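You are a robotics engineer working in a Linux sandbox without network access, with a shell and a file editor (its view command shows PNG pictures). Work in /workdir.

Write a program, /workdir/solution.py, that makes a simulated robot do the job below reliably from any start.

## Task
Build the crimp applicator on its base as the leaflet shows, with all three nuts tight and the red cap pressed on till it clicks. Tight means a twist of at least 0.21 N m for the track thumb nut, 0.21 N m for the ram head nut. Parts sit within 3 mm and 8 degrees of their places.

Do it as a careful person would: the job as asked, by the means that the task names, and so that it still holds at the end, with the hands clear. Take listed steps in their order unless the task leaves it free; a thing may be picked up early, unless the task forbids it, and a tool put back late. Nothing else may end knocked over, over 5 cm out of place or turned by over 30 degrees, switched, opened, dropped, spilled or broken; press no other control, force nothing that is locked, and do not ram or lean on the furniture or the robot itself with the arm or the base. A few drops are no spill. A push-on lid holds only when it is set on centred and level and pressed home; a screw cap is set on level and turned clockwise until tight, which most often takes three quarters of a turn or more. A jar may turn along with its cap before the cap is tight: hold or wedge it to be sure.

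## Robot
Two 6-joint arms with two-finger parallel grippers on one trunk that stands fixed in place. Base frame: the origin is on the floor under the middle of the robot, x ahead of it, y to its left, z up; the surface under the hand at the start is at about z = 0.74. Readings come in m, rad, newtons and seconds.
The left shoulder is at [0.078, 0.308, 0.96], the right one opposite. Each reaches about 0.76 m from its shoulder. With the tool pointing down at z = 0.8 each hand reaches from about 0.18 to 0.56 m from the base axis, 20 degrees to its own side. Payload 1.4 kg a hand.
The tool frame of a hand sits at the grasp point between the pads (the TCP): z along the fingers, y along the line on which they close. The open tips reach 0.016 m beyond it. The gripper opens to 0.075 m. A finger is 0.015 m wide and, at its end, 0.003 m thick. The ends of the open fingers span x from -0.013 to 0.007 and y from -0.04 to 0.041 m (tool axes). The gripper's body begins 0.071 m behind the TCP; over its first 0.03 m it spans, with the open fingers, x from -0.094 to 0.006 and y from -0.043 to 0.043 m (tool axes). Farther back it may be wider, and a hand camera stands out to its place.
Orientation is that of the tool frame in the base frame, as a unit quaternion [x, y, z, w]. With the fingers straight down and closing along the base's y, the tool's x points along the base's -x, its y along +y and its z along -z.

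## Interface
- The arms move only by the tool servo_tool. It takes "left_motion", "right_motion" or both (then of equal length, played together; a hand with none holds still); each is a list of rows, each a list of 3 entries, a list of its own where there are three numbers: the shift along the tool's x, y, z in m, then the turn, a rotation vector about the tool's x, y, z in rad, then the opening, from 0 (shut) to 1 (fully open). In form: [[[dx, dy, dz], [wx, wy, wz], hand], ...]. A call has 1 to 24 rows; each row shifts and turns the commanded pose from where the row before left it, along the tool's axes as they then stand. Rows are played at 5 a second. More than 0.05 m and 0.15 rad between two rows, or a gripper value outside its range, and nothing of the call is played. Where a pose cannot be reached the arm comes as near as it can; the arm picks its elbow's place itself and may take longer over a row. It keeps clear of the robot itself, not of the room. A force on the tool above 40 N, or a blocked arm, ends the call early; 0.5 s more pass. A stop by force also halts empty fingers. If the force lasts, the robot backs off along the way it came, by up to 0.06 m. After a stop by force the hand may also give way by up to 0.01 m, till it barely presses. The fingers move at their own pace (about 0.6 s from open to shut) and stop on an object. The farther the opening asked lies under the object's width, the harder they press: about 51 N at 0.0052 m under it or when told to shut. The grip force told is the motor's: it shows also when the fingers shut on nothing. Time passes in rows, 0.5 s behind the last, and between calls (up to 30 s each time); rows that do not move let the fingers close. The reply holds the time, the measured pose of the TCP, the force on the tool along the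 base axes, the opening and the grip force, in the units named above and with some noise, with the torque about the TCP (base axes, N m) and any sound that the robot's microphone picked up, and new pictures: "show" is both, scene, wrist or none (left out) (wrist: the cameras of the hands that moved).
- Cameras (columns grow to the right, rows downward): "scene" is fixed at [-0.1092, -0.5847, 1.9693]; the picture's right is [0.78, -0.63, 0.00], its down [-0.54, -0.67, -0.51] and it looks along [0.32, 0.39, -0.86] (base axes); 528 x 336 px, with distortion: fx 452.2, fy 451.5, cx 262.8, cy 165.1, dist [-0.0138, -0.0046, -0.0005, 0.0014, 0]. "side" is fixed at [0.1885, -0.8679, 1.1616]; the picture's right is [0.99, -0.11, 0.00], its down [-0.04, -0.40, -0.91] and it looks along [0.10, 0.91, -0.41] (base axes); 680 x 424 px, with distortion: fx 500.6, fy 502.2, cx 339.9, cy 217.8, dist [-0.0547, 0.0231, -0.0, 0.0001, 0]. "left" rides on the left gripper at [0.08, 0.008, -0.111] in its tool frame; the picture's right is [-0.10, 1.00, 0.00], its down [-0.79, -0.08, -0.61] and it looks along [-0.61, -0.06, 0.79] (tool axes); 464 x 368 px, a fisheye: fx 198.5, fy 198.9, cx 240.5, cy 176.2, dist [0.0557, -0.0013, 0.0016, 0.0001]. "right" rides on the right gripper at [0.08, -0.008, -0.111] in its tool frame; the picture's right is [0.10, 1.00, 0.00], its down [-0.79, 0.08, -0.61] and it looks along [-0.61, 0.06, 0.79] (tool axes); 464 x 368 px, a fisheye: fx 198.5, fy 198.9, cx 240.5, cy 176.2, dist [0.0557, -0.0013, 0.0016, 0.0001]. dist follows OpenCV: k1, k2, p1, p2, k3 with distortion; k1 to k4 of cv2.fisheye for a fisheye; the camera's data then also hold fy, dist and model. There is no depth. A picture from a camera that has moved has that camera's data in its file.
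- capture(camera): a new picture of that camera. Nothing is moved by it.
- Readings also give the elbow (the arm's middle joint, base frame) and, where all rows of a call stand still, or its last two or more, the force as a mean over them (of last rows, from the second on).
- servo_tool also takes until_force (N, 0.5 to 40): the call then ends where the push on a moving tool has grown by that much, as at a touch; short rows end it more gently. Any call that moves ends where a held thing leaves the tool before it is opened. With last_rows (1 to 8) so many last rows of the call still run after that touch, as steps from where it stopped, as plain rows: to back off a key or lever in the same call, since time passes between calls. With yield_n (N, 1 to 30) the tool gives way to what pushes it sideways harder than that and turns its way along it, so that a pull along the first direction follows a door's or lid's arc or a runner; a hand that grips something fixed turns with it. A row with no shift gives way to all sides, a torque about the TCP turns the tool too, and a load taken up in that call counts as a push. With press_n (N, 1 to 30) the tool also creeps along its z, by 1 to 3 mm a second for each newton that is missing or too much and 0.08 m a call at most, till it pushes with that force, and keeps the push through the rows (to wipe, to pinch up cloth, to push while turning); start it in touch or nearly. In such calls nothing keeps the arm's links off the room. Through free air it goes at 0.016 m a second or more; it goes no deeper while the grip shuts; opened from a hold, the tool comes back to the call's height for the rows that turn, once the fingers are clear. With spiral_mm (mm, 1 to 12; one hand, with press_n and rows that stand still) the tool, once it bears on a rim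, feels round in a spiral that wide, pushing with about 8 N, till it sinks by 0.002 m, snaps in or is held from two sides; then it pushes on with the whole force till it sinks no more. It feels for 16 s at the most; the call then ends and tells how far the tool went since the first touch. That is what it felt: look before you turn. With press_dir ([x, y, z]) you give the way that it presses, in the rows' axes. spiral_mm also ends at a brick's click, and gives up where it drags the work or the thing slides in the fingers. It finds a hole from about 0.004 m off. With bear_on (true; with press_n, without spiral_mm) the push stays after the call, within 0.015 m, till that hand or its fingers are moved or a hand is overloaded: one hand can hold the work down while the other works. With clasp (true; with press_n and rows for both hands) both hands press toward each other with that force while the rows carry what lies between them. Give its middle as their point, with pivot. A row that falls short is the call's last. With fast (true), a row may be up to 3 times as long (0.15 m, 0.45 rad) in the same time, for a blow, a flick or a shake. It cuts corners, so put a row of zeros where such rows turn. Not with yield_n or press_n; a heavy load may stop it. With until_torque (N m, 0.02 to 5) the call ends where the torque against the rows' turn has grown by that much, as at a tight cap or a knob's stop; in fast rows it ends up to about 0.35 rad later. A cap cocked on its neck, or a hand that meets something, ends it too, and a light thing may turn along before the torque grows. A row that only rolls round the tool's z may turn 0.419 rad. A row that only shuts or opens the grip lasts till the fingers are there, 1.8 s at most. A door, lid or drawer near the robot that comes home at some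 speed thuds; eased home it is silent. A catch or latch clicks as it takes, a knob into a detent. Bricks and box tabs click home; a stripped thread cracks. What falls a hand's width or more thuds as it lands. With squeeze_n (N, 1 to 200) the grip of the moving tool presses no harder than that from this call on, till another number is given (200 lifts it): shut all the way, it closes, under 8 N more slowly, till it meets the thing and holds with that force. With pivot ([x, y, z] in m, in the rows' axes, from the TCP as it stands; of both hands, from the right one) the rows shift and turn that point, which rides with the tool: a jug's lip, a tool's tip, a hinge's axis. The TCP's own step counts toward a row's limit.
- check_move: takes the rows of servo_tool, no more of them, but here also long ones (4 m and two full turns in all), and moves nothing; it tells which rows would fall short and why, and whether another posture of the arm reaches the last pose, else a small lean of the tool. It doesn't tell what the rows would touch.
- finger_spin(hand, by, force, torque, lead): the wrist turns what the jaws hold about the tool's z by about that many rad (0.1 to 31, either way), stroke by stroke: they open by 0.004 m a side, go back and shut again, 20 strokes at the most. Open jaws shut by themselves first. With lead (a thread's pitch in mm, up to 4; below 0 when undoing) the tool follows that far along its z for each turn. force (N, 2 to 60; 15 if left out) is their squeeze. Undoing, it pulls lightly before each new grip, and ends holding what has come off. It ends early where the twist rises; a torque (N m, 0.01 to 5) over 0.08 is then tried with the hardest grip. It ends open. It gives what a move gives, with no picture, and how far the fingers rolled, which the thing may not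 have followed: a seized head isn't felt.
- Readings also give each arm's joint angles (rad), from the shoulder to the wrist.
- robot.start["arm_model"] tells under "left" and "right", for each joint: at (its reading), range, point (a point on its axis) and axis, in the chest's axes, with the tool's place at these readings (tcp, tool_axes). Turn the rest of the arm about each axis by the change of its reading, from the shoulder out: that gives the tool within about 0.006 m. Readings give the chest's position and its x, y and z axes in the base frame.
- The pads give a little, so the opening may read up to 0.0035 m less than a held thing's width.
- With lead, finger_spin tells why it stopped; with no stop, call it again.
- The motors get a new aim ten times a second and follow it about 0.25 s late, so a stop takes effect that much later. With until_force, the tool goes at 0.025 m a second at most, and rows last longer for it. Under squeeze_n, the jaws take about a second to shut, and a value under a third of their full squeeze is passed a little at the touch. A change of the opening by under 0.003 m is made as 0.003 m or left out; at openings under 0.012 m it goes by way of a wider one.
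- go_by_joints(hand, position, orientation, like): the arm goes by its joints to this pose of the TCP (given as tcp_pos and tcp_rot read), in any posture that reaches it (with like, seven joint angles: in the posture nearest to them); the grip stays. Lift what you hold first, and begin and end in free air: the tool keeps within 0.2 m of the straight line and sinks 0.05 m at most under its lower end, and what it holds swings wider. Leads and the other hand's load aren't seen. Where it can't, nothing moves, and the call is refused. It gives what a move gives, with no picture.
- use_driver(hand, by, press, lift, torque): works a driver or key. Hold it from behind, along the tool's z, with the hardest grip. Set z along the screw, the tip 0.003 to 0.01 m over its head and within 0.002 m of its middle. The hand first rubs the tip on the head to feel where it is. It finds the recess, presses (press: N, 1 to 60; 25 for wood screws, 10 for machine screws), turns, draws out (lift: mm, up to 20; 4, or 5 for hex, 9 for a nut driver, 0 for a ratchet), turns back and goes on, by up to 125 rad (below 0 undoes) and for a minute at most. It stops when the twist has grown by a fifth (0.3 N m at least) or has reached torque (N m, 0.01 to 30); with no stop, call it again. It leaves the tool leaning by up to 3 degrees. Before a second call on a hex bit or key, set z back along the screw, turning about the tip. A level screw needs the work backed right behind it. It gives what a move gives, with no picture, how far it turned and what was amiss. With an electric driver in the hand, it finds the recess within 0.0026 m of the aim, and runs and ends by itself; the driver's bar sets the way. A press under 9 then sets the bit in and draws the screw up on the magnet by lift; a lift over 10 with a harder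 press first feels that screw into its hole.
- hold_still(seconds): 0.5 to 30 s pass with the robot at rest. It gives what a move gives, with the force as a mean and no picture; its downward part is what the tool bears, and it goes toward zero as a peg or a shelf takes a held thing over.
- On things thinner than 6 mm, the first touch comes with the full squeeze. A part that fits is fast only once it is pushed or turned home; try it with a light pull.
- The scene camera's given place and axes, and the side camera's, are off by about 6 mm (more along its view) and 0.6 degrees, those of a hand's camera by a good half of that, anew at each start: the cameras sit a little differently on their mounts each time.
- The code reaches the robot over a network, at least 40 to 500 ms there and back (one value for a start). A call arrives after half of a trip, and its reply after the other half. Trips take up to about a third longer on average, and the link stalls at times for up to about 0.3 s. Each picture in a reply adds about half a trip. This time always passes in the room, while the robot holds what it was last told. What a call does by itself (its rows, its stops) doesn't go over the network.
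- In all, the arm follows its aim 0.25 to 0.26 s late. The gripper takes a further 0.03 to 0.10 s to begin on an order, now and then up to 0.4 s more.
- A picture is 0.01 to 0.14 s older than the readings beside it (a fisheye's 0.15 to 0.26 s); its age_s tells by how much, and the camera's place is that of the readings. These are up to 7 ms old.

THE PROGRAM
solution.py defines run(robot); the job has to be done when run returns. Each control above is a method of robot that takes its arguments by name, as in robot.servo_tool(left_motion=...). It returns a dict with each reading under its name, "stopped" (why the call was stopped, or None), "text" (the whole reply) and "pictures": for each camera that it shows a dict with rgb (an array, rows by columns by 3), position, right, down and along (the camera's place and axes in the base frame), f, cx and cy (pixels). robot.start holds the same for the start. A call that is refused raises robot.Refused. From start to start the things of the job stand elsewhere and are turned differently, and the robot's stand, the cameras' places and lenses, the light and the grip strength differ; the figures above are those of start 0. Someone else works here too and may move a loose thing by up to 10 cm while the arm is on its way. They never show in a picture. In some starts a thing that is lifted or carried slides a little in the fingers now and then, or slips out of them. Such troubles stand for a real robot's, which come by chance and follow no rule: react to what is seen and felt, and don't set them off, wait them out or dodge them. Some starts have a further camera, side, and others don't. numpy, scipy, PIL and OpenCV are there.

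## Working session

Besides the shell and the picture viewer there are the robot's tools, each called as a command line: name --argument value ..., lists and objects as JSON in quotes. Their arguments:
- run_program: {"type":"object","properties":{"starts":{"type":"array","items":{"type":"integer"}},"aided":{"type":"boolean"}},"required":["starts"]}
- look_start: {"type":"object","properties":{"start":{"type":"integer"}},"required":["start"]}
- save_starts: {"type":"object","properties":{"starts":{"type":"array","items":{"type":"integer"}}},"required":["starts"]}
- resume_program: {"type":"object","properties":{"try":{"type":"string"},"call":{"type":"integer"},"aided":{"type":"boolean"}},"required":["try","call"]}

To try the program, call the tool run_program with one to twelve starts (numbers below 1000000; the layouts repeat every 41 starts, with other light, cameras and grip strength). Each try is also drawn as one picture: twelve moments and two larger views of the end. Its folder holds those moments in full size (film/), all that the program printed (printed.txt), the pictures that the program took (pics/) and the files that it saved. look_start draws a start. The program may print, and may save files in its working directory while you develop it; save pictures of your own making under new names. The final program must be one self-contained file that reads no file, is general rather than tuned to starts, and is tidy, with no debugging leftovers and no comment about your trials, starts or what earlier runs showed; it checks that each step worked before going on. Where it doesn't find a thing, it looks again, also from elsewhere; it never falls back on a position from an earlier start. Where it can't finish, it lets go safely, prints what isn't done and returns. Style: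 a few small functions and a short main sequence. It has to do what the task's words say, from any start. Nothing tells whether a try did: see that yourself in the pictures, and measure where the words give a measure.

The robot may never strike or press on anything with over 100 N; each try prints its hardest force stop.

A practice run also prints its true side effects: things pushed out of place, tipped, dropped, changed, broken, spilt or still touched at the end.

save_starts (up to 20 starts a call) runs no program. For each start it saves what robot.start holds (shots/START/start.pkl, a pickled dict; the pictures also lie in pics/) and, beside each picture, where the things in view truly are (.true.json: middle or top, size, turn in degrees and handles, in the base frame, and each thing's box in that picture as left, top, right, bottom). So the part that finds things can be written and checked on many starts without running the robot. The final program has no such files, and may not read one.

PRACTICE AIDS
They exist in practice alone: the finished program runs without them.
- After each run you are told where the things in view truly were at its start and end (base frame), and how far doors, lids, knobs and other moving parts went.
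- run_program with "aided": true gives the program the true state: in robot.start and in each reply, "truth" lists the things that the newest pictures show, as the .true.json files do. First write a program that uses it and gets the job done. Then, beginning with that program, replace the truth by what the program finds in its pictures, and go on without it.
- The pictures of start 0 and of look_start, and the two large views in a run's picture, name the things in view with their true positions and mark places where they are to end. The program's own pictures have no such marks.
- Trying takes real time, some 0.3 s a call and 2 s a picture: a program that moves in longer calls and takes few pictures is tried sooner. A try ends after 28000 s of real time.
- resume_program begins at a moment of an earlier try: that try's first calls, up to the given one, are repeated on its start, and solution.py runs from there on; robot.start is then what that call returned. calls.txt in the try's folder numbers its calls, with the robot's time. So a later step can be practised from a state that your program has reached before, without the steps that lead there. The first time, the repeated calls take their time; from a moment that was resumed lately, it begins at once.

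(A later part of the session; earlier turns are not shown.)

```bash
cd /workdir; cat src/i_planning.py src/j_looking.py
```

```text
# ---------------------------------------------------------------- choosing grasps, and where to set a part down between them

TILTS = np.arange(48) * 7.5 * DEG
# Where on the pads a part is pinched: x and the way up from the tip, in mm, and the cost.
PAD_SPOTS = ((0.5, 1.5, 1.6), (0.5, 3.5, 0.5), (0, 6, 0), (3.7, 2, 2.6))
BACK_OFF = np.array([0, 8, 18, 32]) * MM
TAKING_SLACK, LEAVING_SLACK = 10 * MM, 5 * MM
REGRASP_COST, LEAN_COST, SLOP_COST = 4.0, 0.7, 1.5


@lru_cache(None)
def grasps(kind):
    """The hand's poses on a part, their widths and costs; grasps that differ only in tilt follow each other."""
    hands, widths, costs = [], [], []
    for point, axis, width, own in kind.pinches:
        sides = [0] if len(kind.alike) > 1 and kind is not LEVER else [0, np.pi]
        for side, (x, depth, cost) in itertools.product(sides, PAD_SPOTS):
            frame = pose(np.array(point) * MM) @ turn("z", side + {"x": np.pi / 2, "y": 0}[axis]) @ FINGERS_DOWN
            poses = frame @ turn("y", TILTS) @ shift(-x * MM, 0, depth * MM - FINGER_TIP)
            cuts = clearance(hand_with_camera(round(width) + 8), poses, [(kind.shape, np.eye(4))]) < 2.4 * MM
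            hands.append(poses)
            widths.append(np.full(len(poses), width * MM))
            costs.append(np.where(cuts, np.inf, cost + own))
    return np.vstack(hands), np.concatenate(widths), np.concatenate(costs)


def posture_costs(arm, hands, lift):
    """How awkward it is for the arm to hold its hand like this, and higher by the lift; inf where it can't."""
    room = np.minimum(joint_room(arm.joints_for(hands)), joint_room(arm.joints_for(raised(hands, lift))) + 0.02)
    lean = np.arccos(np.clip(-hands[:, 2, 2], -1, 1))
    return np.where(room > 0.04, 0.1 / np.maximum(room, 0.04) + (lean / (35 * DEG)) ** 2, np.inf)


def squeeze_costs(hands, width, floor, things, lift):
    """How cramped it is for the hand to come and go there; inf where it does not fit."""
    shape = hand_with_camera(round(width / MM))
    costs = np.where(clearance(shape, hands, floor[1:], 4 * MM) > 0.7 * MM, 0.0, np.inf)
    beside = np.full(len(hands), 9 * MM)
    for moved in [hands @ shift(z=-way) for way in BACK_OFF] + [raised(hands, lift * share) for share in (0.3, 1)]:
        some = np.flatnonzero(np.isfinite(costs) & (beside > -1.5 * MM))
        beside[some] = np.minimum(beside[some], clearance(shape, moved[some], things, 9 * MM))
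    return np.where(beside > -1.5 * MM, costs + ((9 * MM - beside) / (4 * MM)) ** 2.5, np.inf)


def above(level, kind, at, slack):
    """For each grasp and each of the part's like poses: whether the hand points down and stays over the level."""
    holds, widths, own = grasps(kind)
    hands = at @ kind.alike @ holds[:, None]
    fine = np.isfinite(own)[:, None] & (hands[..., 2, 2] < -0.2)
    for width in np.unique(widths):
        some = fine & (widths == width)[:, None]
        heights = hands[some][:, 2, :3] @ hand_with_camera(round((width + slack) / MM)).vertices.T
        fine[some] = heights.min(1) + hands[some][:, 2, 3] > level + 0.7 * MM
    return fine


class Station:
    """A pose of a part, and what it costs each arm to hold it there by each grasp in each of its like poses."""

    def __init__(self, bench, kind, at, things, slack, lift, fine=None):
        self.bench, self.kind, self.at, self.things, self.slack, self.lift = bench, kind, at, things, slack, lift
        self.rows = np.argwhere(above(TABLE_Z, kind, at, slack) if fine is None else fine)
        self.hands = at @ kind.alike[self.rows[:, 1]] @ grasps(kind)[0][self.rows[:, 0]]
        self.postures = np.array([posture_costs(arm, self.hands, lift) for arm in bench.arms])
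        self.squeezes, self.checked = np.zeros(len(self.rows)), np.zeros(len(grasps(kind)[0]), bool)
        self.update()

    def update(self):
        self.costs = np.full((2, len(self.checked), len(self.kind.alike)), np.inf, np.float32)
        self.costs[:, self.rows[:, 0], self.rows[:, 1]] = self.postures + self.squeezes
        self.least = self.costs.min(2)

    def check(self, grasp):
        """Adds what the things round about cost to this grasp and its neighbours in tilt. Tells if that was news."""
        if self.checked[grasp]:
            return False
        family = np.arange(len(self.checked)) // 12 == grasp // 12
        some = family[self.rows[:, 0]] & np.isfinite(self.postures).any(0)
        width = grasps(self.kind)[1][grasp] + self.slack
        self.squeezes[some] = squeeze_costs(self.hands[some], width, self.bench.floor(), self.things, self.lift)
        self.checked |= family
        self.update()
        return True

    def best(self):
        """The least cost of holding the part here, with the arm and the grasp that have it."""
        while True:
            costs = self.least + grasps(self.kind)[2]
            arm, grasp = np.unravel_index(costs.argmin(), costs.shape)
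            if np.isinf(costs.min()) or not self.check(grasp):
                return costs.min(), arm, grasp

    def hand(self, arm, grasp):
        return self.at @ self.kind.alike[self.costs[arm, grasp].argmin()] @ grasps(self.kind)[0][grasp]


def free_spots(bench, part):
    """Level places with room round them: the best in the middle, on the left and on the right."""
    front = bench.first_base[0, 3] - 0.21
    spots = np.array([(x, y, TABLE_Z) for x in np.arange(front + 0.05, 0.5, 0.015) for y in np.arange(-0.42, 0.43, 0.015)])
    size = norm(np.ptp(part.shape.bounds, axis=0)) / 2
    level = np.ones(len(spots), bool)
    for board, at in bench.floor()[1:]:
        outside = (np.abs(carry(inverse(at), spots)[:, :2]) - board.bounds[1, :2]).max(1)
        spots[outside < 0, 2] += BOARD_TOP * MM
        level &= np.abs(outside) > size + 12 * MM
    probes = np.vstack([carry(at, shape.probes) for shape, at in bench.things(part)[1:]])
    room = cKDTree(probes[probes[:, 2] < TABLE_Z + 0.08, :2]).query(spots[:, :2])[0] - size
    spots, room = spots[level & (room > 12 * MM)], room[level & (room > 12 * MM)]
    wishes = [(0.33, 0.0), (0.38, 0.23), (0.38, -0.23), (0.46, 0.33), (0.46, -0.33)]
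    best = {(0.4 * norm(spots[:, :2] - wish) - np.minimum(room, 0.06)).argmin() for wish in wishes if len(spots)}
    return spots[sorted(best)]


def stopovers(bench, part):
    """The poses in which the part may be set down."""
    kind, things, stations = part.kind, bench.things(part), []
    for rest in kind.rests:
        level = abs(rest[2, 2]) > 0.9
        if kind.is_round and not level and len(kind.alike) > len(ROUND):
            continue
        yaws = ROUND[:1] if kind.is_round and level else ROUND[:12] if level and kind.alike is HALVES else ROUND
        fine = above(0, kind, kind.resting(np.zeros(3), rest), TAKING_SLACK)
        for spot, yaw in itertools.product(free_spots(bench, part), yaws):
            stations.append(Station(bench, kind, kind.resting(spot, yaw @ rest), things, TAKING_SLACK, 30 * MM, fine))
    return stations


@dataclass
class Move:
    """An arm takes a part by the hold and brings it to its seat with a spin, or else to a stopover."""
    arm: Arm
    hold: np.ndarray
    width: float
    spin: np.ndarray = None
    stopover: np.ndarray = None


def cheapest_chain(stations, own, direct):
    """The cheapest legs from the first station to the second, and their cost.

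    A leg is (from, to, arm, grasp on taking, grasp on leaving). The two grasps differ where the part is let go
    of while it leans a little, to settle by itself.
    """
    least, slop = np.array([station.least for station in stations]), stations[0].kind.slop
    numbers, slops = np.arange(len(own)), np.arange(-slop, slop + 1)
    neighbours = numbers - numbers % len(TILTS) + (numbers + slops[:, None]) % len(TILTS)
    leavings = least[..., neighbours] + SLOP_COST * np.abs(slops)[:, None] + REGRASP_COST
    leavings[1] = np.where(slops[:, None] == 0, least[1][:, None], np.inf)
    to_go, legs, best_leavings = np.full(len(stations), np.inf), {}, leavings.min(2)
    to_go[1] = 0
    for first in [False] * 3 * (len(stations) > 2) + [True]:
        arrivals = best_leavings + to_go[:, None, None]
        arrivals[:1 + (first and not direct)] = np.inf
        totals = least + arrivals.min(0) + own
        for start in np.flatnonzero((totals.min((1, 2)) < to_go - 1e-6) & ((np.arange(len(stations)) == 0) == first)):
            arm, grasp = divmod(totals[start].argmin(), len(own))
            end = arrivals[:, arm, grasp].argmin()
            legs[start] = start, end, arm, grasp, neighbours[leavings[end, arm, :, grasp].argmin(), grasp]
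            to_go[start] = totals[start, arm, grasp]
    chain = [legs[0]] if 0 in legs else []
    while chain and chain[-1][1] != 1:
        chain.append(legs[chain[-1][1]])
    return chain, to_go[0]


def first_station(bench, part, things):
    """The station where the part lies. One that leans too much for the fingers is taken as if it leaned less."""
    middle, twist, options = pose(part.centre), gap(levelled(bench, part.kind, part.at), part.at)[3:], []
    for share in (0,) if part.level else (0, 0.3, 0.6, 0.9):
        at = nudged(middle, share * np.r_[0, 0, 1.5 * MM, twist]) @ inverse(middle) @ part.at
        station = Station(bench, part.kind, at, things, TAKING_SLACK, bench.lift(part))
        options.append((station.best()[0] + 12 * share, share, station))
    return min(options, key=lambda option: option[0])[1:]


def checked_chain(bench, part, stations, own, direct):
    """The cheapest chain whose grasps have room; stopovers are added to the stations when they may pay."""
    while True:
        chain, cost = cheapest_chain(stations, own, direct)
        if any([stations[start].check(taking) | stations[end].check(leaving) for start, end, _, taking, leaving in chain]):
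            continue
        if len(stations) > 2 or cost < REGRASP_COST + 3 or not (more := stopovers(bench, part)):
            return chain, cost
        stations += more


def plan(bench, part, step, whim=0):
    """The first move of the best way to get the part to its place; the more whim, the likelier another way."""
    kind, things = part.kind, bench.things(part)
    _, widths, own = grasps(kind)
    own = own + whim * np.repeat(bench.dice.uniform(size=len(own) // 4), 4)
    part.at = kind.squared(part.at)
    share, first = first_station(bench, part, things)
    stations, seat, best = [first, None], raised(bench.base @ step.seat, 2 * MM), (np.inf, None)
    for angle, lean in zip(step.leans, step.leanings):
        if best[0] > angle * LEAN_COST + 3:
            stations[1] = Station(bench, kind, seat @ lean, things, LEAVING_SLACK, step.descent)
            chain, cost = checked_chain(bench, part, stations, own, not share)
            if cost + angle * LEAN_COST < best[0]:
                note("plan", kind.name, "share %.1f lean %d" % (share, angle), "%.1f" % cost, [(bench.arms[a].side, g // 192, g // 48 % 4, (g % 48 * 7.5 + 180) % 360 - 180, h - g, stations[e].at[:3, 3].round(2).tolist(), stations[e].at[2, :3].round(1).tolist()) for _, e, a, g, h in np.array(chain).tolist()])
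                _, end, arm, taking, leaving = chain[0]
                hold = inverse(part.at) @ first.hand(arm, taking)
                move, there = Move(bench.arms[arm], hold, widths[taking]), stations[end].hand(arm, leaving) @ inverse(hold)
                if end == 1:
                    move.spin = inverse(seat) @ there
                else:
                    move.stopover = raised(there, kind.lowest(stations[end].at) - kind.lowest(there))
                best = cost + angle * LEAN_COST, move
    if best[1] is None:
        raise Trouble(f"no grasp takes the {kind.name} to its place")
    return best[1]


def handiest(bench, arm, poses, slack, lift):
    """The number of the pose to which the arm can best bring the part as it holds it, or None."""
    hands = poses @ inverse(arm.load.in_hand)
    costs = posture_costs(arm, hands, lift)
    costs[carry(hands, hand_with_camera(round((arm.width + slack) / MM)).vertices)[..., 2].min(1) < TABLE_Z - MM] = np.inf
    some = np.argsort(costs)[:min(np.isfinite(costs).sum(), 60)]
    costs = costs[some] + squeeze_costs(hands[some], arm.width + slack, bench.floor()[:1], bench.things(), lift)
    return some[costs.argmin()] if np.isfinite(costs).any() else None


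# ---------------------------------------------------------------- taking a closer look

@lru_cache(None)
def lookouts(sign):
    """Many poses of the hand over the table, from which to choose where to look from."""
    low, high = (0.2, -0.62, 0.79, -2.6, -1.4, -0.4), (0.64, 0.62, 1.0, 2.6, 0.4, 0.4)
    x, y, z, yaw, pitch, roll = np.random.default_rng(0).uniform(low, high, (200000, 6)).T
    hands = shift(x, y, z) @ turn("z", yaw) @ turn("y", pitch) @ turn("x", roll) @ FINGERS_DOWN
    hands = hands[joint_room(backward(sign, hands)) > 0.1]
    rooms = [clearance(hand_with_camera(75), batch, [(TABLE, shift(z=TABLE_Z)), (TRUNK, np.eye(4))], 0.03)
             for batch in np.array_split(hands, 40)]
    return hands[np.concatenate(rooms) >= 0.03]


def vantage(arm, bench, target, eyes=(), without=None, size=15 * MM):
    """A posture from which the camera sees the target from near by, and from another side than the given eyes."""
    hands, other = lookouts(arm.sign), bench.other(arm)
    wrists, other_wrist = (poses[..., 1, :] @ inverse(WRIST_TO_TCP)[:, 3] for poses in (hands, other.hand))
    rays = target - hands[:, :3] @ arm.mount[:, 3]
    ahead = np.sum(unit(rays) * (hands[:, :3, :3] @ arm.mount[:3, 2]), 1)
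    costs = norm(rays) / 0.03 + 3 * (1 - ahead) + 3 * norm(hands[:, :3, 3] - arm.hand[:3, 3])
    costs += 0.3 * (3 - np.sum(hands[:, :3, :3] * arm.hand[:3, :3], (1, 2))) + 8 * np.maximum(unit(rays)[:, 2] + 0.5, 0)
    for eye in eyes:
        costs += 6 * np.cos(angle_between(rays, target - eye)) ** 2
    order = np.flatnonzero((ahead > 0.6) & (arm.sign * (other_wrist - wrists) > 0.12))
    order = order[np.argsort(costs[order])]
    compass = np.array([(0, 0, 0), (1, 0, 0), (-1, 0, 0), (0, 1, 0), (0, -1, 0)])
    points, frame = target + size * (0.8 * compass + 0.5 * norm(compass)[:, None] * UP), target + (size + 10 * MM) * compass
    obstacles, screens = bench.obstacles(arm), placed_planes(bench.things(without) + other.body()[:1])
    found = []
    for batch in np.split(order[:6000], range(150, min(len(order), 6000), 150)):
        batch = batch[arm.would_see(hands[batch], frame).all(1)]
        for things in (obstacles[-3:], obstacles[:-3]):
            batch = batch[clearance(hand_with_camera(75), hands[batch], things, 0.028) >= 0.028]
        found += [(costs[i] + 10 * hidden(target - rays[i], points, screens).mean(), i) for i in batch]
        if len(found) > 60 or (found and len(batch) and min(found)[0] <= costs[batch[-1]]):
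            break
    for _, i in sorted(found):
        if joint_room(arm.joints_for(hands[i])) > 0.02:
            return arm.joints_for(hands[i])
    raise Trouble(f"the {arm.side} camera can't get a view")


def look_at(arm, bench, target, eyes=(), without=None, size=15 * MM):
    arm.travel(vantage(arm, bench, target, eyes, without, size), bench.obstacles(arm), OPENING)
    return arm.look()


def survey_postures(arm, bench, count, views):
    """Postures high over this arm's half of the table, from which the camera best sees what the views have not."""
    xs, ys = np.meshgrid(np.arange(-0.24, 0.16, 0.022), np.arange(-0.03, 0.5 if views else 0.46, 0.022))
    points = carry(bench.first_base, np.c_[xs.ravel(), -arm.sign * ys.ravel(), np.full(xs.size, 0.012)])
    screens = placed_planes([thing for thing in bench.things()[3:] if np.ptp(thing[0].bounds, axis=0)[2] > 0.03])
    hands = lookouts(arm.sign)
    cameras = hands @ arm.mount
    keep = (cameras[:, 2, 2] < -0.7) & (cameras[:, 2, 3] < TABLE_Z + 0.27) & (arm.sign * hands[:, 1, 3] < 0.03)
    keep[keep] = carry(hands[keep], hand_with_camera(75).vertices)[..., 2].min(1) > TABLE_Z + 0.135
    hands = bench.dice.permutation(hands[keep])[:400]
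    hands = hands[clearance(hand_with_camera(75), hands, bench.obstacles(arm), 0.02) >= 0.02]
    hands = hands[joint_room(arm.joints_for(hands)) > 0.03]
    hands = np.concatenate([[view.at @ inverse(arm.mount) for view in views], hands]) if views else hands
    eyes = (hands @ arm.mount)[:, :3, 3]
    shown = np.array([arm.would_see(hand[None], points)[0] & ~hidden(eye, points, screens, -4 * MM) for hand, eye in zip(hands, eyes)])
    worth = shown * np.minimum((0.2 / norm(points - eyes[:, None])) ** 3, 0.5)
    unseen, chosen = np.ones(len(points)), []
    for number in range(len(views) + count):
        chosen.append(number if number < len(views) else (worth @ unseen ** 2).argmax())
        unseen *= 1 - worth[chosen[-1]]
        worth = worth * np.minimum(norm(eyes - eyes[chosen[-1]]) / 0.1, 1)[:, None] if number >= len(views) else worth
    return shortest_tour(arm.joints, list(arm.joints_for(hands[chosen[len(views):]])))


def look_round(bench, arm, count, views):
    """Adds pictures of this arm's half of the table to the views."""
    bench.call_on(arm)
    for number, joints in enumerate(survey_postures(arm, bench, count, views)):
        arm.travel(joints, bench.obstacles(arm) + [(CLUTTER, bench.first_base)] * (number > 0), OPENING)
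        views.append(arm.look())


def survey(bench):
    """Finds the boards and all loose parts afresh, and looks again for those that are not clearly seen."""
    sides = [], []
    for side, board in enumerate((LEFT_BOARD, RACK)):
        look_round(bench, bench.arms[side], 7, sides[side])
        found = find_board(sides[side], board, bench.boards[side], bench.applicator())
        note("board", found.support, mmdeg(gap(found.at, bench.boards[side])))
        bench.boards[side] = found.at if found.support > 0.15 else bench.boards[side]
    tall = [part for part in bench.loose if part.kind in (GUARD, WIRE_CRIMPER, INSULATION_CRIMPER)]
    for part in bench.loose:
        part.at, part.merit = bench.boards[1] @ HOMES[part.kind] if part in tall else part.at, 0
    locate(bench, sum(sides, []), tall, 0.02)
    locate(bench, sum(sides, []), [part for part in bench.loose if part.merit < 0.4], 0.34)
    note_parts(bench)
    doubtful = [part for part in bench.loose if part.merit < 0.45 or bench.times_missed(part.kind, part.at)]
    if doubtful:
        for side in (1, 0):
            look_round(bench, bench.arms[side], 4, sides[side])
        locate(bench, sum(sides, []), doubtful, 0.6)
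        note_parts(bench, doubtful)
    bench.stale = False


def levelled(bench, kind, at):
    """The nearest pose in which the part lies in one of its ways on the table, a board or the base's plate."""
    ups = products(kind.ways, kind.alike)[:, 2, :3] @ at[:3, :3].T
    up, middle = ups[ups[:, 2].argmax()], pose(kind.centre(at))
    flat = nudged(middle, np.r_[0, 0, 0, unit(np.cross(up, UP)) * angle_between(up, UP)]) @ inverse(middle) @ at
    return raised(flat, TABLE_Z + floor_heights(bench, kind.centre(flat)[None])[0] - kind.lowest(flat))


def readings(bench, part, views, guess, merit):
    """Fits of the part that start from the guess, level and leaning: their worth, merit, fit and whether it is level."""
    kind, flat = part.kind, levelled(bench, part.kind, guess)
    over = (kind.centre(guess) - kind.centre(flat))[2] * (norm(gap(flat, guess)[3:]) < 8 * DEG)
    if bench.at_home(kind, guess):
        starts = [(guess, guess, spread((2, 2, 0.5), 1.5), True)]
    else:
        starts = [(flat, raised(flat, np.clip(over, -3 * MM, 3 * MM)), spread((3, 3, 0.5), (0.4, 0.4, 8)), True),
                  (guess, guess, spread(3, 8), False)]
    for at, start, doubt, level in starts:
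        found = fit(kind.shape, at, views, doubt, bench.things(part), WIDE, start, SURVEY_ERROR)
        points = carry(found.at, kind.shape.filling)
        sunk = np.mean(points[:, 2] < TABLE_Z + floor_heights(bench, points) - 2.5 * MM) > 0.06
        likelihood = 0.6 if sunk else 1 if level else 0.87
        yield likelihood * found.merit * found.count / (found.count + 10) + 0.4 * merit, merit, found, level


def scanned(bench, part, views, centre):
    """The level poses round the centre, in any of the part's ways, whose edges lie best on those of the views."""
    kind, choices, shifts = part.kind, [], np.moveaxis(np.mgrid[-9:10, -9:10, -2.8:2.9:1.4], 0, -1) * MM
    spot = np.r_[centre[:2], TABLE_Z + floor_heights(bench, centre[None])[0]]
    for way in kind.ways:
        for at in kind.resting(spot, ROUND[:1 if kind.is_round and abs(way[2, 2]) > 0.9 else None] @ way):
            scores = np.zeros(shifts.shape[:3])
            for view in views:
                points, tangents = (each[::1 + len(each) // 70] for each in view.visible(kind.shape, at, bench.things(part)))
                if len(points) > 10:
                    steps = view.project(centre + shifts.reshape(-1, 3)) - view.project(centre)
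                    scores += view.alignment(carry(at, points), tangents @ at[:3, :3].T, steps).reshape(scores.shape)
            choices.append((scores.max(), pose(shifts.reshape(-1, 3)[scores.argmax()]) @ at))
    return [at for _, at in sorted(choices, key=lambda choice: -choice[0])[:5]]


def recognise(bench, part, views):
    """The fit that the close views bear out best among the part's ways to lie, and whether it is level in that one."""
    kind, rng, choices = part.kind, np.random.default_rng(0), []
    for merit, _, guess in hypotheses(bench, views, [part], max(20 * MM, kind.size / 3), 2)[:5] + [(0.8 * part.merit, kind, part.at)]:
        choices += readings(bench, part, views, guess, merit)
    for number in range(11):
        _, merit, found, level = max(choices, key=lambda choice: choice[0])
        if found.likeness < 0.7 and not bench.at_home(kind, found.at):
            middle, step = pose(kind.centre(found.at)), rng.normal(size=6) * spread(2, min(12, 0.8 / kind.size))
            for guess in [nudged(middle, step) @ inverse(middle) @ found.at] if number else scanned(bench, part, views, middle[:3, 3]):
                choices += readings(bench, part, views, guess, merit)
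    note("  choices", len(choices), [(round(float(c[0]), 2), round(float(c[2].support), 2), round(float(c[2].likeness), 2), "L" if c[3] else "f", int(np.arccos(np.clip(c[2].at[2, 2], -1, 1)) / DEG)) for c in sorted(choices, key=lambda c: -c[0])[:4]])
    return max(choices, key=lambda choice: choice[0])[2:]


def close_error(kind, across):
    """How far off a close view may be; the smaller the part, the less its size tells of its distance."""
    return spread((across, across, 0.07 / kind.size), across / 3)


def seen_again(bench, part, view):
    """The fit of an examined part in the view of the hand that is about to touch it."""
    doubt = spread((2, 2, 1), (0.3, 0.3, 2)) if part.level else spread((2, 2, 1.2), 2.5)
    steps = swayed(part.at, pose(part.centre), doubt)
    found = best_fit(part.shape, part.at, [view], steps, bench.things(part), 6, close_error(part.kind, 0.3))
    if found.likeness < 0.5:
        wider = best_fit(part.shape, part.at, [view], 1.6 * steps, bench.things(part), 20, close_error(part.kind, 0.3))
        found = wider if wider.merit > 1.15 * found.merit else found
    note("  hover", round(found.support, 2), "like %.2f" % found.likeness, found.count, mmdeg(gap(found.at, part.at)))
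    show(view, part.shape, found.at)
    return found


def examine(bench, part, attempt):
    """Looks at the part from near by and from two sides, to learn just how it lies."""
    arm, views = bench.arms[int(part.centre[1] < bench.base[1, 3])], []
    bench.call_on(arm)
    for _ in range(2):
        views.append(look_at(arm, bench, part.centre, [view.eye for view in views], part, min(part.kind.size / 2, 0.045)))
    found, level = recognise(bench, part, views)
    moved = norm(part.kind.centre(found.at) - part.centre)
    note("  examined", part.kind.name, "%.2f" % found.support, "like %.2f" % found.likeness, found.count, "moved %.1f" % (moved / MM), level, truth_note(bench, arm, part.kind, found.at))
    for view in views:
        show(view, part.shape, found.at)
    if found.likeness < 0.5 - 0.02 * attempt:
        bench.misses.append((part.kind, part.centre))
        raise Surprise(f"the {part.kind.name} is not where it was")
    part.at, part.level = raised(found.at, max(TABLE_Z - part.kind.lowest(found.at), 0)), level
    if moved > 12 * MM and not attempt:
        raise Surprise(f"the {part.kind.name} has moved")
```

```bash
cd /workdir; cat src/k_dragging.py src/l_handling.py src/m_mounting.py
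```

```text
# ---------------------------------------------------------------- dragging a part to where a hand can take it

AWKWARD, DRAG_LIFT, DRAG_WIDTH, DRAG_FORCE = 10.0, 20 * MM, 3 * MM, 3.0


def better_places(bench, part):
    """The level shifts of the part that leave it where it is easy enough to take, the best first."""
    kind, things, found = part.kind, bench.things(part), []
    for way in np.vstack([length * ROUND[::2, :3, 0] for length in (0.03, 0.055)]):
        at, passed = levelled(bench, kind, pose(way) @ part.at), pose(np.linspace(0.3, 1, 4)[:, None] * way) @ part.at
        even = np.ptp(floor_heights(bench, carry(at, kind.shape.vertices))) == 0 and kind.centre(at)[2] < part.centre[2] + 2 * MM
        if even and kind.centre(at)[0] > bench.first_base[0, 3] - 0.2 and clearance(kind.shape, passed, things).min() > 2 * MM:
            found.append((Station(bench, kind, at, things, TAKING_SLACK, 30 * MM).best()[0], way))
    return [way for cost, way in sorted(found, key=lambda each: each[0]) if cost < 0.7 * AWKWARD]


def dragging_stroke(bench, part, way):
    """The arm and the two ends of the best stroke that shifts the part by the way with the fingertips on it, or None."""
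    below = part.centre - 5 * MM * unit(way)
    share = ray_entries(below + 0.1 * UP, below[None] - 0.1 * UP, placed_planes([(part.shape, part.at)])).min()
    top = below + (0.1 - 0.2 * min(share, 0.5) + 1.5 * MM) * UP
    yaw, tilt, easing, roll = DEG * np.array(list(itertools.product(range(0, 360, 15), range(0, 57, 4), (0, 14), (-90, 0, 90)))).T
    path = np.array([pose(top + share * way) @ turn("z", yaw) @ turn("y", tilt - share * easing) @ FINGERS_DOWN
                     @ turn("z", roll) @ shift(-1.3 * MM, 0, -FINGER_TIP) for share in np.linspace(0, 1, 4)])
    costs = np.array([posture_costs(arm, path[0], DRAG_LIFT) + posture_costs(arm, path[-1], DRAG_LIFT) for arm in bench.arms])
    some, things = np.flatnonzero(np.isfinite(costs).any(0)), bench.floor() + bench.things(part)
    for hands in path:
        some = some[clearance(hand_with_camera(round(DRAG_WIDTH / MM)), hands[some], things, 5 * MM) >= 5 * MM]
    if not len(some):
        return None
    side, best = divmod(costs[:, some].argmin(), len(some))
    return bench.arms[side], path[0, some[best]], path[-1, some[best]]


def drag(bench, part, arm, first, last):
    bench.call_on(arm)
    arm.travel(arm.joints_for(raised(first, DRAG_LIFT)), bench.obstacles(arm), DRAG_WIDTH)
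    off = pose(part.kind.centre(seen_again(bench, part, arm.look()).at) - part.centre)
    for _ in range(2):
        arm.glide(raised(off @ first, 3 * MM), pace=5 * MM)
    path = arm.straight(off @ first, off @ last, 3 * MM)
    arm.bear(path[0], -DRAG_FORCE * UP)
    arm.follow(path, free=False, push=np.array([arm.strain(joints, -DRAG_FORCE * UP) for joints in path]))
    arm.glide(raised(arm.hand, DRAG_LIFT), free=False)


def make_way(bench, part):
    """Drags a part that lies out of reach or hemmed in to a better place. Tells whether it did."""
    if bench.at_home(part.kind, part.at) or first_station(bench, part, bench.things(part))[1].best()[0] < AWKWARD:
        return False
    for way in better_places(bench, part):
        if stroke := dragging_stroke(bench, part, way):
            note("rake", stroke[0].side, way / MM, "tilt", np.arccos([-stroke[1][2, 2], -stroke[2][2, 2]]) / DEG)
            drag(bench, part, *stroke)
            part.at = levelled(bench, part.kind, pose(way) @ part.at)
            return True
    return False


# ---------------------------------------------------------------- taking parts and setting them down

STAND_OFF = 32 * MM
TOUCH = 9.0


def fit_held(arm, view, others, swing=1.0):
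    """Measures where the held part is in the hand; it may have slid or swung between the pads."""
    part, pads, error = arm.load, arm.hand @ shift(z=FINGER_TIP - 4 * MM), close_error(arm.load.kind, 0.15)
    swing = max(swing, 1 if part.kind.size < 0.065 else 3)

    def fit_near(in_hand, millimetres, degrees, tries):
        at = arm.hand @ in_hand
        return best_fit(part.shape, at, [view], swayed(at, pads, spread(millimetres, degrees)), others, tries, error)

    found = fit_near(part.as_taken, (1.5, 0.4, 0.7), (0.7, swing, 0.7), 3)
    if np.abs(gap(part.in_hand, part.as_taken) / spread(1, 2)).max() > 1:
        last = fit_near(part.in_hand, (1.5, 0.4, 0.7), (0.7, swing, 0.7), 3)
        found = last if last.merit > 1.05 * found.merit else found
    if found.support < 0.42:
        slid = fit_near(part.in_hand, (4, 0.5, 3), (1, 7, 1.5), 16)
        note("  slid?", "%.2f/%.2f %.2f/%.2f" % (found.support, found.likeness, slid.support, slid.likeness), mmdeg(gap(inverse(arm.hand) @ slid.at, part.in_hand)))
        found = slid if slid.merit > max(1.2 * found.merit + 0.05, 0.9) else found
    note("  held", round(found.support, 2), "like %.2f" % found.likeness, found.count, mmdeg(gap(inverse(arm.hand) @ found.at, part.in_hand)))
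    if found.merit > 0.65:
        part.in_hand = inverse(arm.hand) @ found.at


def stand_off(bench, arm, hand, width):
    """Brings the hand to where it can go straight on to the pose, and returns the camera's view from there."""
    bench.call_on(arm)
    joints = arm.joints_for(hand @ shift(z=-STAND_OFF))
    joints = joints if joint_room(joints) > 0 else arm.joints_for(raised(hand, 0.03))
    roomy = (wide for wide in (0.045, 0.032) if wide > width and arm.bulk(joints[None], bench.things(), wide)[0] > 7 * MM)
    arm.travel(joints, bench.obstacles(arm), next(roomy, width))
    return arm.look()


def pinch(arm, goal, width):
    """From the stand-off: goes to the pose and shuts the fingers on something of that width."""
    try:
        arm.glide(goal @ shift(z=-0.022), grip=(width + TAKING_SLACK) / OPENING, rest=1)
        for number in range(3):
            droop = arm.droop
            arm.glide(goal, pace=5 * MM, rest=1 + (number == 0))
            miss = gap(inverse(goal) @ arm.hand, np.eye(4))
            note("   reach", mmdeg(miss), arm.force)
            if arm.force[2] > TOUCH and arm.hand[2, 3] > goal[2, 3] + MM:
                arm.droop = droop
                arm.glide(raised(goal, arm.hand[2, 3] - goal[2, 3] + 1.5 * MM), free=False, rest=1)
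                note("   touched", mmdeg(gap(inverse(goal) @ arm.hand, np.eye(4))), arm.force)
                break
            if norm(miss[:3] * [1, 0.6, 1]) < 1.7 * MM:
                break
        arm.open_to(0, rest=1)
        note("  shut", mmdeg(gap(inverse(goal) @ arm.hand, np.eye(4))), "width %.1f of %.1f" % (arm.width / MM, width / MM))
        if not -3.5 * MM < arm.width - width < 2 * MM:
            raise Trouble("the fingers missed their hold")
    except Trouble:
        withdraw(arm, max(width + TAKING_SLACK, arm.width + 4 * MM))
        raise


def take(bench, part, move, attempt):
    arm, lift = move.arm, bench.lift(part)
    found = seen_again(bench, part, stand_off(bench, arm, part.at @ move.hold, move.width + TAKING_SLACK))
    if found.merit < 0.65 - 0.04 * attempt:
        bench.misses.append((part.kind, part.centre))
        raise (Surprise if attempt % 2 else Trouble)(f"the {part.kind.name} is not under the hand")
    goal = found.at @ move.hold
    pinch(arm, goal, move.width)
    slip = gap(inverse(arm.hand) @ goal, np.eye(4)) * [1, 0, 1, 0, 1, 0]
    part.in_hand = part.as_taken = nudged(np.eye(4), slip) @ inverse(move.hold)
    bench.loose.remove(part)
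    arm.load = part
    view = arm.look()
    fit_held(arm, view, bench.things(), 1 if part.level else 4)
    show(view, part.shape, arm.hand @ part.in_hand)
    start = arm.hand
    arm.glide(raised(start, lift + 6 * MM), pace=8 * MM, free=False, rest=1)
    note("  lifted", mmdeg(gap(arm.hand, start)), arm.force, "w %.1f" % (arm.width / MM))


def withdraw(arm, width):
    """Opens the fingers to the width and draws them back."""
    for _ in range(3):
        if arm.width < min(width, OPENING) - 2.5 * MM:
            arm.open_to(width, rest=1)
    arm.load = None
    try:
        path = arm.straight(arm.hand, arm.hand @ shift(z=-STAND_OFF), 8 * MM)
    except Trouble:
        path = arm.between(arm.joints, arm.exits(arm.joints)[0], 8 * MM)
    arm.follow(path, width / OPENING, free=False, rest=0)


def let_go(arm, slack):
    """Eases off, opens the fingers by the slack and draws them back."""
    width = arm.width + 1 * MM + slack
    arm.send([arm.joints + arm.droop] * 2, [arm.grip, width / OPENING], rest=0)
    arm.read(arm.reply)
    withdraw(arm, width)


def set_down(bench, arm, at):
    part = arm.load
    part.at = at
    arm.travel(arm.joints_for(raised(at, bench.lift(part)) @ inverse(part.in_hand)), bench.obstacles(arm))
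    view = arm.look()
    fit_held(arm, view, [])
    show(view, part.shape, arm.hand @ part.in_hand)
    goal = at @ inverse(part.in_hand)
    arm.glide(goal, pace=4 * MM, free=False, rest=0)
    arm.bear(arm.joints_for(goal), -2.0 * UP)
    note("  set down", mmdeg(gap(arm.hand, goal)), arm.force)
    part.at = pose(gap(arm.hand, goal)[:3] * [1, 1, 0]) @ at
    bench.loose.append(part)
    let_go(arm, TAKING_SLACK)


def set_aside(bench, arm):
    """Puts the held part on a free spot, or else back where it was."""
    part = arm.load
    poses = products(pose(free_spots(bench, part)), ROUND, part.kind.resting(np.zeros(3), np.array(part.kind.rests)), part.kind.alike[::2])
    best = handiest(bench, arm, poses, TAKING_SLACK, 30 * MM) if len(poses) else None
    set_down(bench, arm, part.at if best is None else poses[best])


# ---------------------------------------------------------------- setting a held part on its pins or in its slot

CATCH, SCATTER = 1.1 * MM, 0.8 * MM
WIND_UP = FRICTION * np.array([-2.5, -2.5, -0.5, 1, 1, 0])[:, None]


def stud_base(bench, step, view):
    """The base's pose as the view has it; for the parts that go on the ram, as the ram tells it, which has some play."""
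    base = bench.see_base(view)
    if step.entry < RAM_TOP:
        return base
    others = [(shape, base @ inverse(bench.base) @ at) for shape, at in bench.applicator(RAM_STEP)]
    found = fit(RAM.shape, base @ RAM_STEP.seat, [view], spread((0.4, 0.4, 0.3), (0.5, 0.5, 1.3)), others)
    note("  ram", round(found.support, 2), found.count, mmdeg(gap(found.at, base @ RAM_STEP.seat)))
    return found.at @ inverse(RAM_STEP.seat) if found.support > 0.3 else base


class Mounting:
    """A held part on its way into its place. Heights are those of its underside over the table, in mm."""

    def __init__(self, bench, arm, step, spin):
        self.bench, self.arm, self.step, self.spin, self.part = bench, arm, step, spin, arm.load
        self.base, self.belief, self.landings = bench.base, np.ones(700), []

    def hand_for(self, height, offset=(0, 0, 0)):
        over = shift(offset[0], offset[1], (height - self.step.place[2]) * MM) @ self.step.seat @ turn("z", offset[2])
        return self.base @ over @ self.spin @ inverse(self.part.in_hand)

    @property
    def pose(self):
        return inverse(self.base @ self.step.seat) @ self.arm.hand @ self.part.in_hand @ inverse(self.spin)

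    @property
    def height(self):
        return self.pose[2, 3] / MM + self.step.place[2]

    @property
    def offset(self):
        return np.r_[self.pose[:2, 3], heading(self.pose)]

    def measure(self):
        """Finds the base and the held part in one picture, so that the arm's own errors drop out."""
        arm, view = self.arm, self.arm.look()
        self.base = stud_base(self.bench, self.step, view)
        others = [(shape, self.base @ inverse(self.bench.base) @ at) for shape, at in self.bench.applicator()]
        fit_held(arm, view, others)
        show(view, self.part.shape, arm.hand @ self.part.in_hand, [(BASE, self.base)])
        held_truth(arm, self.base)

    def peck(self, offset, force=4.0):
        """Brings every joint to its angle from the same side, then lowers the part by the shoulder alone."""
        arm, goal = self.arm, self.hand_for(self.step.entry, offset)
        joints = arm.joints_for(goal)
        joints = arm.joints_for(goal @ inverse(arm.hand_at(joints, 1.0)) @ arm.hand_at(joints))
        aim = arm.aim_for(joints)
        lower = aim + SHOULDER * (FRICTION[1] + np.array([-0.5, 0, 0.4])[:, None] * DEG)
        press = lower[-1] + arm.strain(joints, -force * UP)
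        if not arm.send([*(aim - 0.7 * DEG * SHOULDER + WIND_UP), *lower, press], rest=1):
            raise Trouble("the part met something hard")
        arm.pass_through(joints - DEG)
        arm.read(arm.reply)

    @property
    def depth(self):
        return self.step.entry - self.height

    @property
    def is_home(self):
        return self.height < self.step.place[2] + 2.5

    def seen_depth(self):
        """How far the part is in by the camera, which the arm's give does not deceive."""
        base = self.base
        self.measure()
        depth, self.base = self.depth, base
        note("  depth by camera %.1f" % depth)
        return depth

    def is_in(self):
        """Whether the part has found its hole. A nut sinks only as far as the thread's beginning."""
        if self.part.kind not in NUTS:
            return self.depth >= 6.5 or (self.depth > 2 and self.seen_depth() > 2.8)
        dropped = len(self.landings) > 0 and self.depth > max(np.median(self.landings), -2.5) + 3.3
        return dropped or (self.depth > 1.2 and self.seen_depth() > 0.6)

    def enter(self):
        """Pecks where the hole is likeliest to be, given the pecks that failed, till the part sinks in."""
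        span = 0 if self.part.kind.is_round else self.step.span * MM
        ray = self.base[:3, :3].T @ (self.arm.hand @ self.arm.mount)[:3, 2]
        rng = np.random.default_rng(0)
        errors = np.vstack([np.diag([0.6 * MM, 0.6 * MM, 0.6 * DEG * (span > 0)]), 1.3 * MM * ray * [1, 1, 0]])
        holes = rng.normal(size=(len(self.belief), 4)) @ errors * rng.choice([1, 1, 2.2], (len(self.belief), 1))

        def chance(aims, blur):
            apart = aims[..., None, :] - holes
            miss = np.hypot(np.abs(apart[..., 0]) + np.abs(apart[..., 2]) * span, apart[..., 1])
            return 0.9 / (1 + np.exp(np.minimum((miss - CATCH) / blur, 50)))

        self.belief, drift = np.sqrt(self.belief), np.zeros(3)
        for count in range(1, 9):
            aim = holes[(chance(holes, 0.6 * SCATTER) @ self.belief).argmax()]
            self.peck(aim - drift)
            note("  peck aim", aim / (MM, MM, DEG), "got", self.offset / (MM, MM, DEG), "h %.1f" % (self.height - self.step.entry), "F", self.arm.force)
            if self.is_in() or self.height > self.step.entry + 6:
                return self.height < self.step.entry and norm(self.offset[:2]) < 7 * MM
            miss = self.offset - aim
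            self.landings.append(self.depth)
            drift += miss * (0.8 if norm(miss[:2]) > 3 * MM else 1 / (count + 1))
            self.belief *= 1 - chance(self.offset, 0.25 * MM)
        return False

    def sink(self, height, offset, force=4.0, shake=0):
        path = self.arm.straight(self.hand_for(self.height, offset), self.hand_for(max(height, self.step.place[2]), offset), 4 * MM)
        if not shake:
            self.arm.follow(path, free=False, rest=0)
        self.arm.bear(path[-1], -force * UP, shake)
        note("  lower", self.offset / (MM, MM, DEG), "h %.1f" % (self.height - self.step.place[2]), "F", self.arm.force)

    def lower(self):
        """Takes the part down its pins or slot, shaking it past what it catches on. Tells if it got well in."""
        entry, seat, offset = self.step.entry, self.step.place[2], self.offset
        for shake in (0, 1):
            if self.depth < 9:
                self.sink(entry - 12, offset, shake=shake)
        if self.depth < 9 and self.seen_depth() < 5.5:
            return False
        if not self.is_home:
            self.sink(seat, offset)
        for shake, share in ((1, 0), (2, -0.5)):
            if not self.is_home:
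                height = self.height
                self.arm.glide(self.hand_for(min(height + 4, entry - 6), share * offset), free=False, rest=0)
                self.sink(height - 6 * shake, share * offset, 4.0 + 2 * shake, shake)
                if not self.is_home and self.height < height - 4:
                    self.sink(seat, share * offset)
        return True

    def press_home(self):
        """Pushes ever harder till the part is heard to snap on."""
        for force in (5, 8, 11, 15, 19, 24):
            if "snap" not in self.arm.heard:
                self.arm.bear(self.arm.joints_for(self.hand_for(self.step.place[2], self.offset)), -force * UP)
                note("  press", force, self.offset / (MM, MM, DEG), "h %.1f" % (self.height - self.step.place[2]), "F", self.arm.force)
        if "snap" not in self.arm.heard:
            raise Trouble(f"the {self.part.kind.name} does not click")

    def come_over(self):
        """Brings the part over its place, by way of a look from above all that stands on the base."""
        arm, hover = self.arm, self.step.entry + HOVER
        rise = max(carry(at, shape.vertices)[:, 2].max() for shape, at in self.bench.applicator()) - TABLE_Z - hover * MM
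        self.bench.call_on(arm)
        if rise > 0:
            arm.travel(arm.exits(arm.joints_for(self.hand_for(hover)))[int(rise > 0.02)], self.bench.obstacles(arm))
            self.measure()
        arm.travel(arm.joints_for(self.hand_for(hover)), self.bench.obstacles(arm))

    def go_up(self):
        with contextlib.suppress(Trouble):
            self.arm.glide(raised(self.arm.hand, (self.step.entry + HOVER - self.height) * MM), pace=5 * MM, free=False)

    def go_in(self, last_try):
        """Puts the part in from over its place. Tells whether it can be let go of."""
        self.measure()
        if not self.enter():
            return False
        if self.part.kind is CAP:
            self.press_home()
        if self.part.kind in (CAP, *NUTS):
            return True
        if not self.lower():
            return False
        whole = self.step.entry - self.step.place[2]
        return self.is_home or self.seen_depth() > (min(8, whole - 3) if last_try else whole - 3)

    def run(self):
        """Puts the part in and lets go of it. Tells whether it was felt to reach its seat."""
        self.arm.heard = ""
        self.come_over()
        try:
            for attempt in range(3):
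                if attempt:
                    self.go_up()
                    self.arm.glide(self.hand_for(self.step.entry + HOVER), pace=5 * MM)
                if self.go_in(attempt == 2):
                    break
            else:
                raise Trouble(f"the {self.part.kind.name} does not go in")
        except Trouble:
            self.go_up()
            raise
        felt_home = self.is_home
        self.bench.seated.append(self.step)
        self.bench.turns = 0.0
        let_go(self.arm, LEAVING_SLACK)
        return felt_home


def seat_fits(bench, step, view):
    """The part's fits in the view: in its seat, and at steps higher up on its pins or in its slot."""
    base = bench.see_base(view)
    seat, others = base @ step.seat, [(shape, base @ inverse(bench.base) @ at) for shape, at in bench.applicator(step)]
    fits = [fit(step.kind.shape, raised(seat, height * MM), [view], spread((0.4, 0.4, 0.8), (1.5, 1.5, 1.5)), others, (3, 2, 2, 1.5, 1.5))
            for height in (0, *np.arange(5, step.entry - step.place[2] + 4, 2.5))]
    note("  seat", fits[0].count, mmdeg(gap(fits[0].at, seat)), "like %.2f" % fits[0].likeness, np.array([each.support for each in fits]))
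    show(view, step.kind.shape, fits[0].at)
    return fits


def check_seat(bench, arm, step, felt_home):
    """Makes sure by the camera that the part sits in its place; if it does not, it counts as loose again."""
    centre, views, fits = step.kind.centre(bench.base @ step.seat), [], []
    for number in range(3):
        views.append(look_at(arm, bench, centre, [view.eye for view in views], step) if number else arm.look())
        with contextlib.suppress(Surprise):
            fits.append(seat_fits(bench, step, views[-1]))
            low, *highs = np.mean([[each.support for each in row] for row in fits], 0)
            if low > (max(0.25, max(highs) - 0.08) if felt_home else max(0.3, *highs)) and fits[-1][0].likeness > 0.35:
                return
    if not fits:
        raise Surprise("the base is not where it was")
    caught = max(highs) > max(low + (0.15 if felt_home else 0.05), 0.28)
    if caught or max(row[0].likeness for row in fits) < (0.25 if felt_home else 0.4):
        bench.seated.remove(step)
        bench.loose.append(Part(step.kind, fits[-1][1 + np.argmax(highs)].at, float(caught), level=False))
        raise (Trouble if caught else Surprise)(f"the {step.kind.name} is not in its seat")
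```

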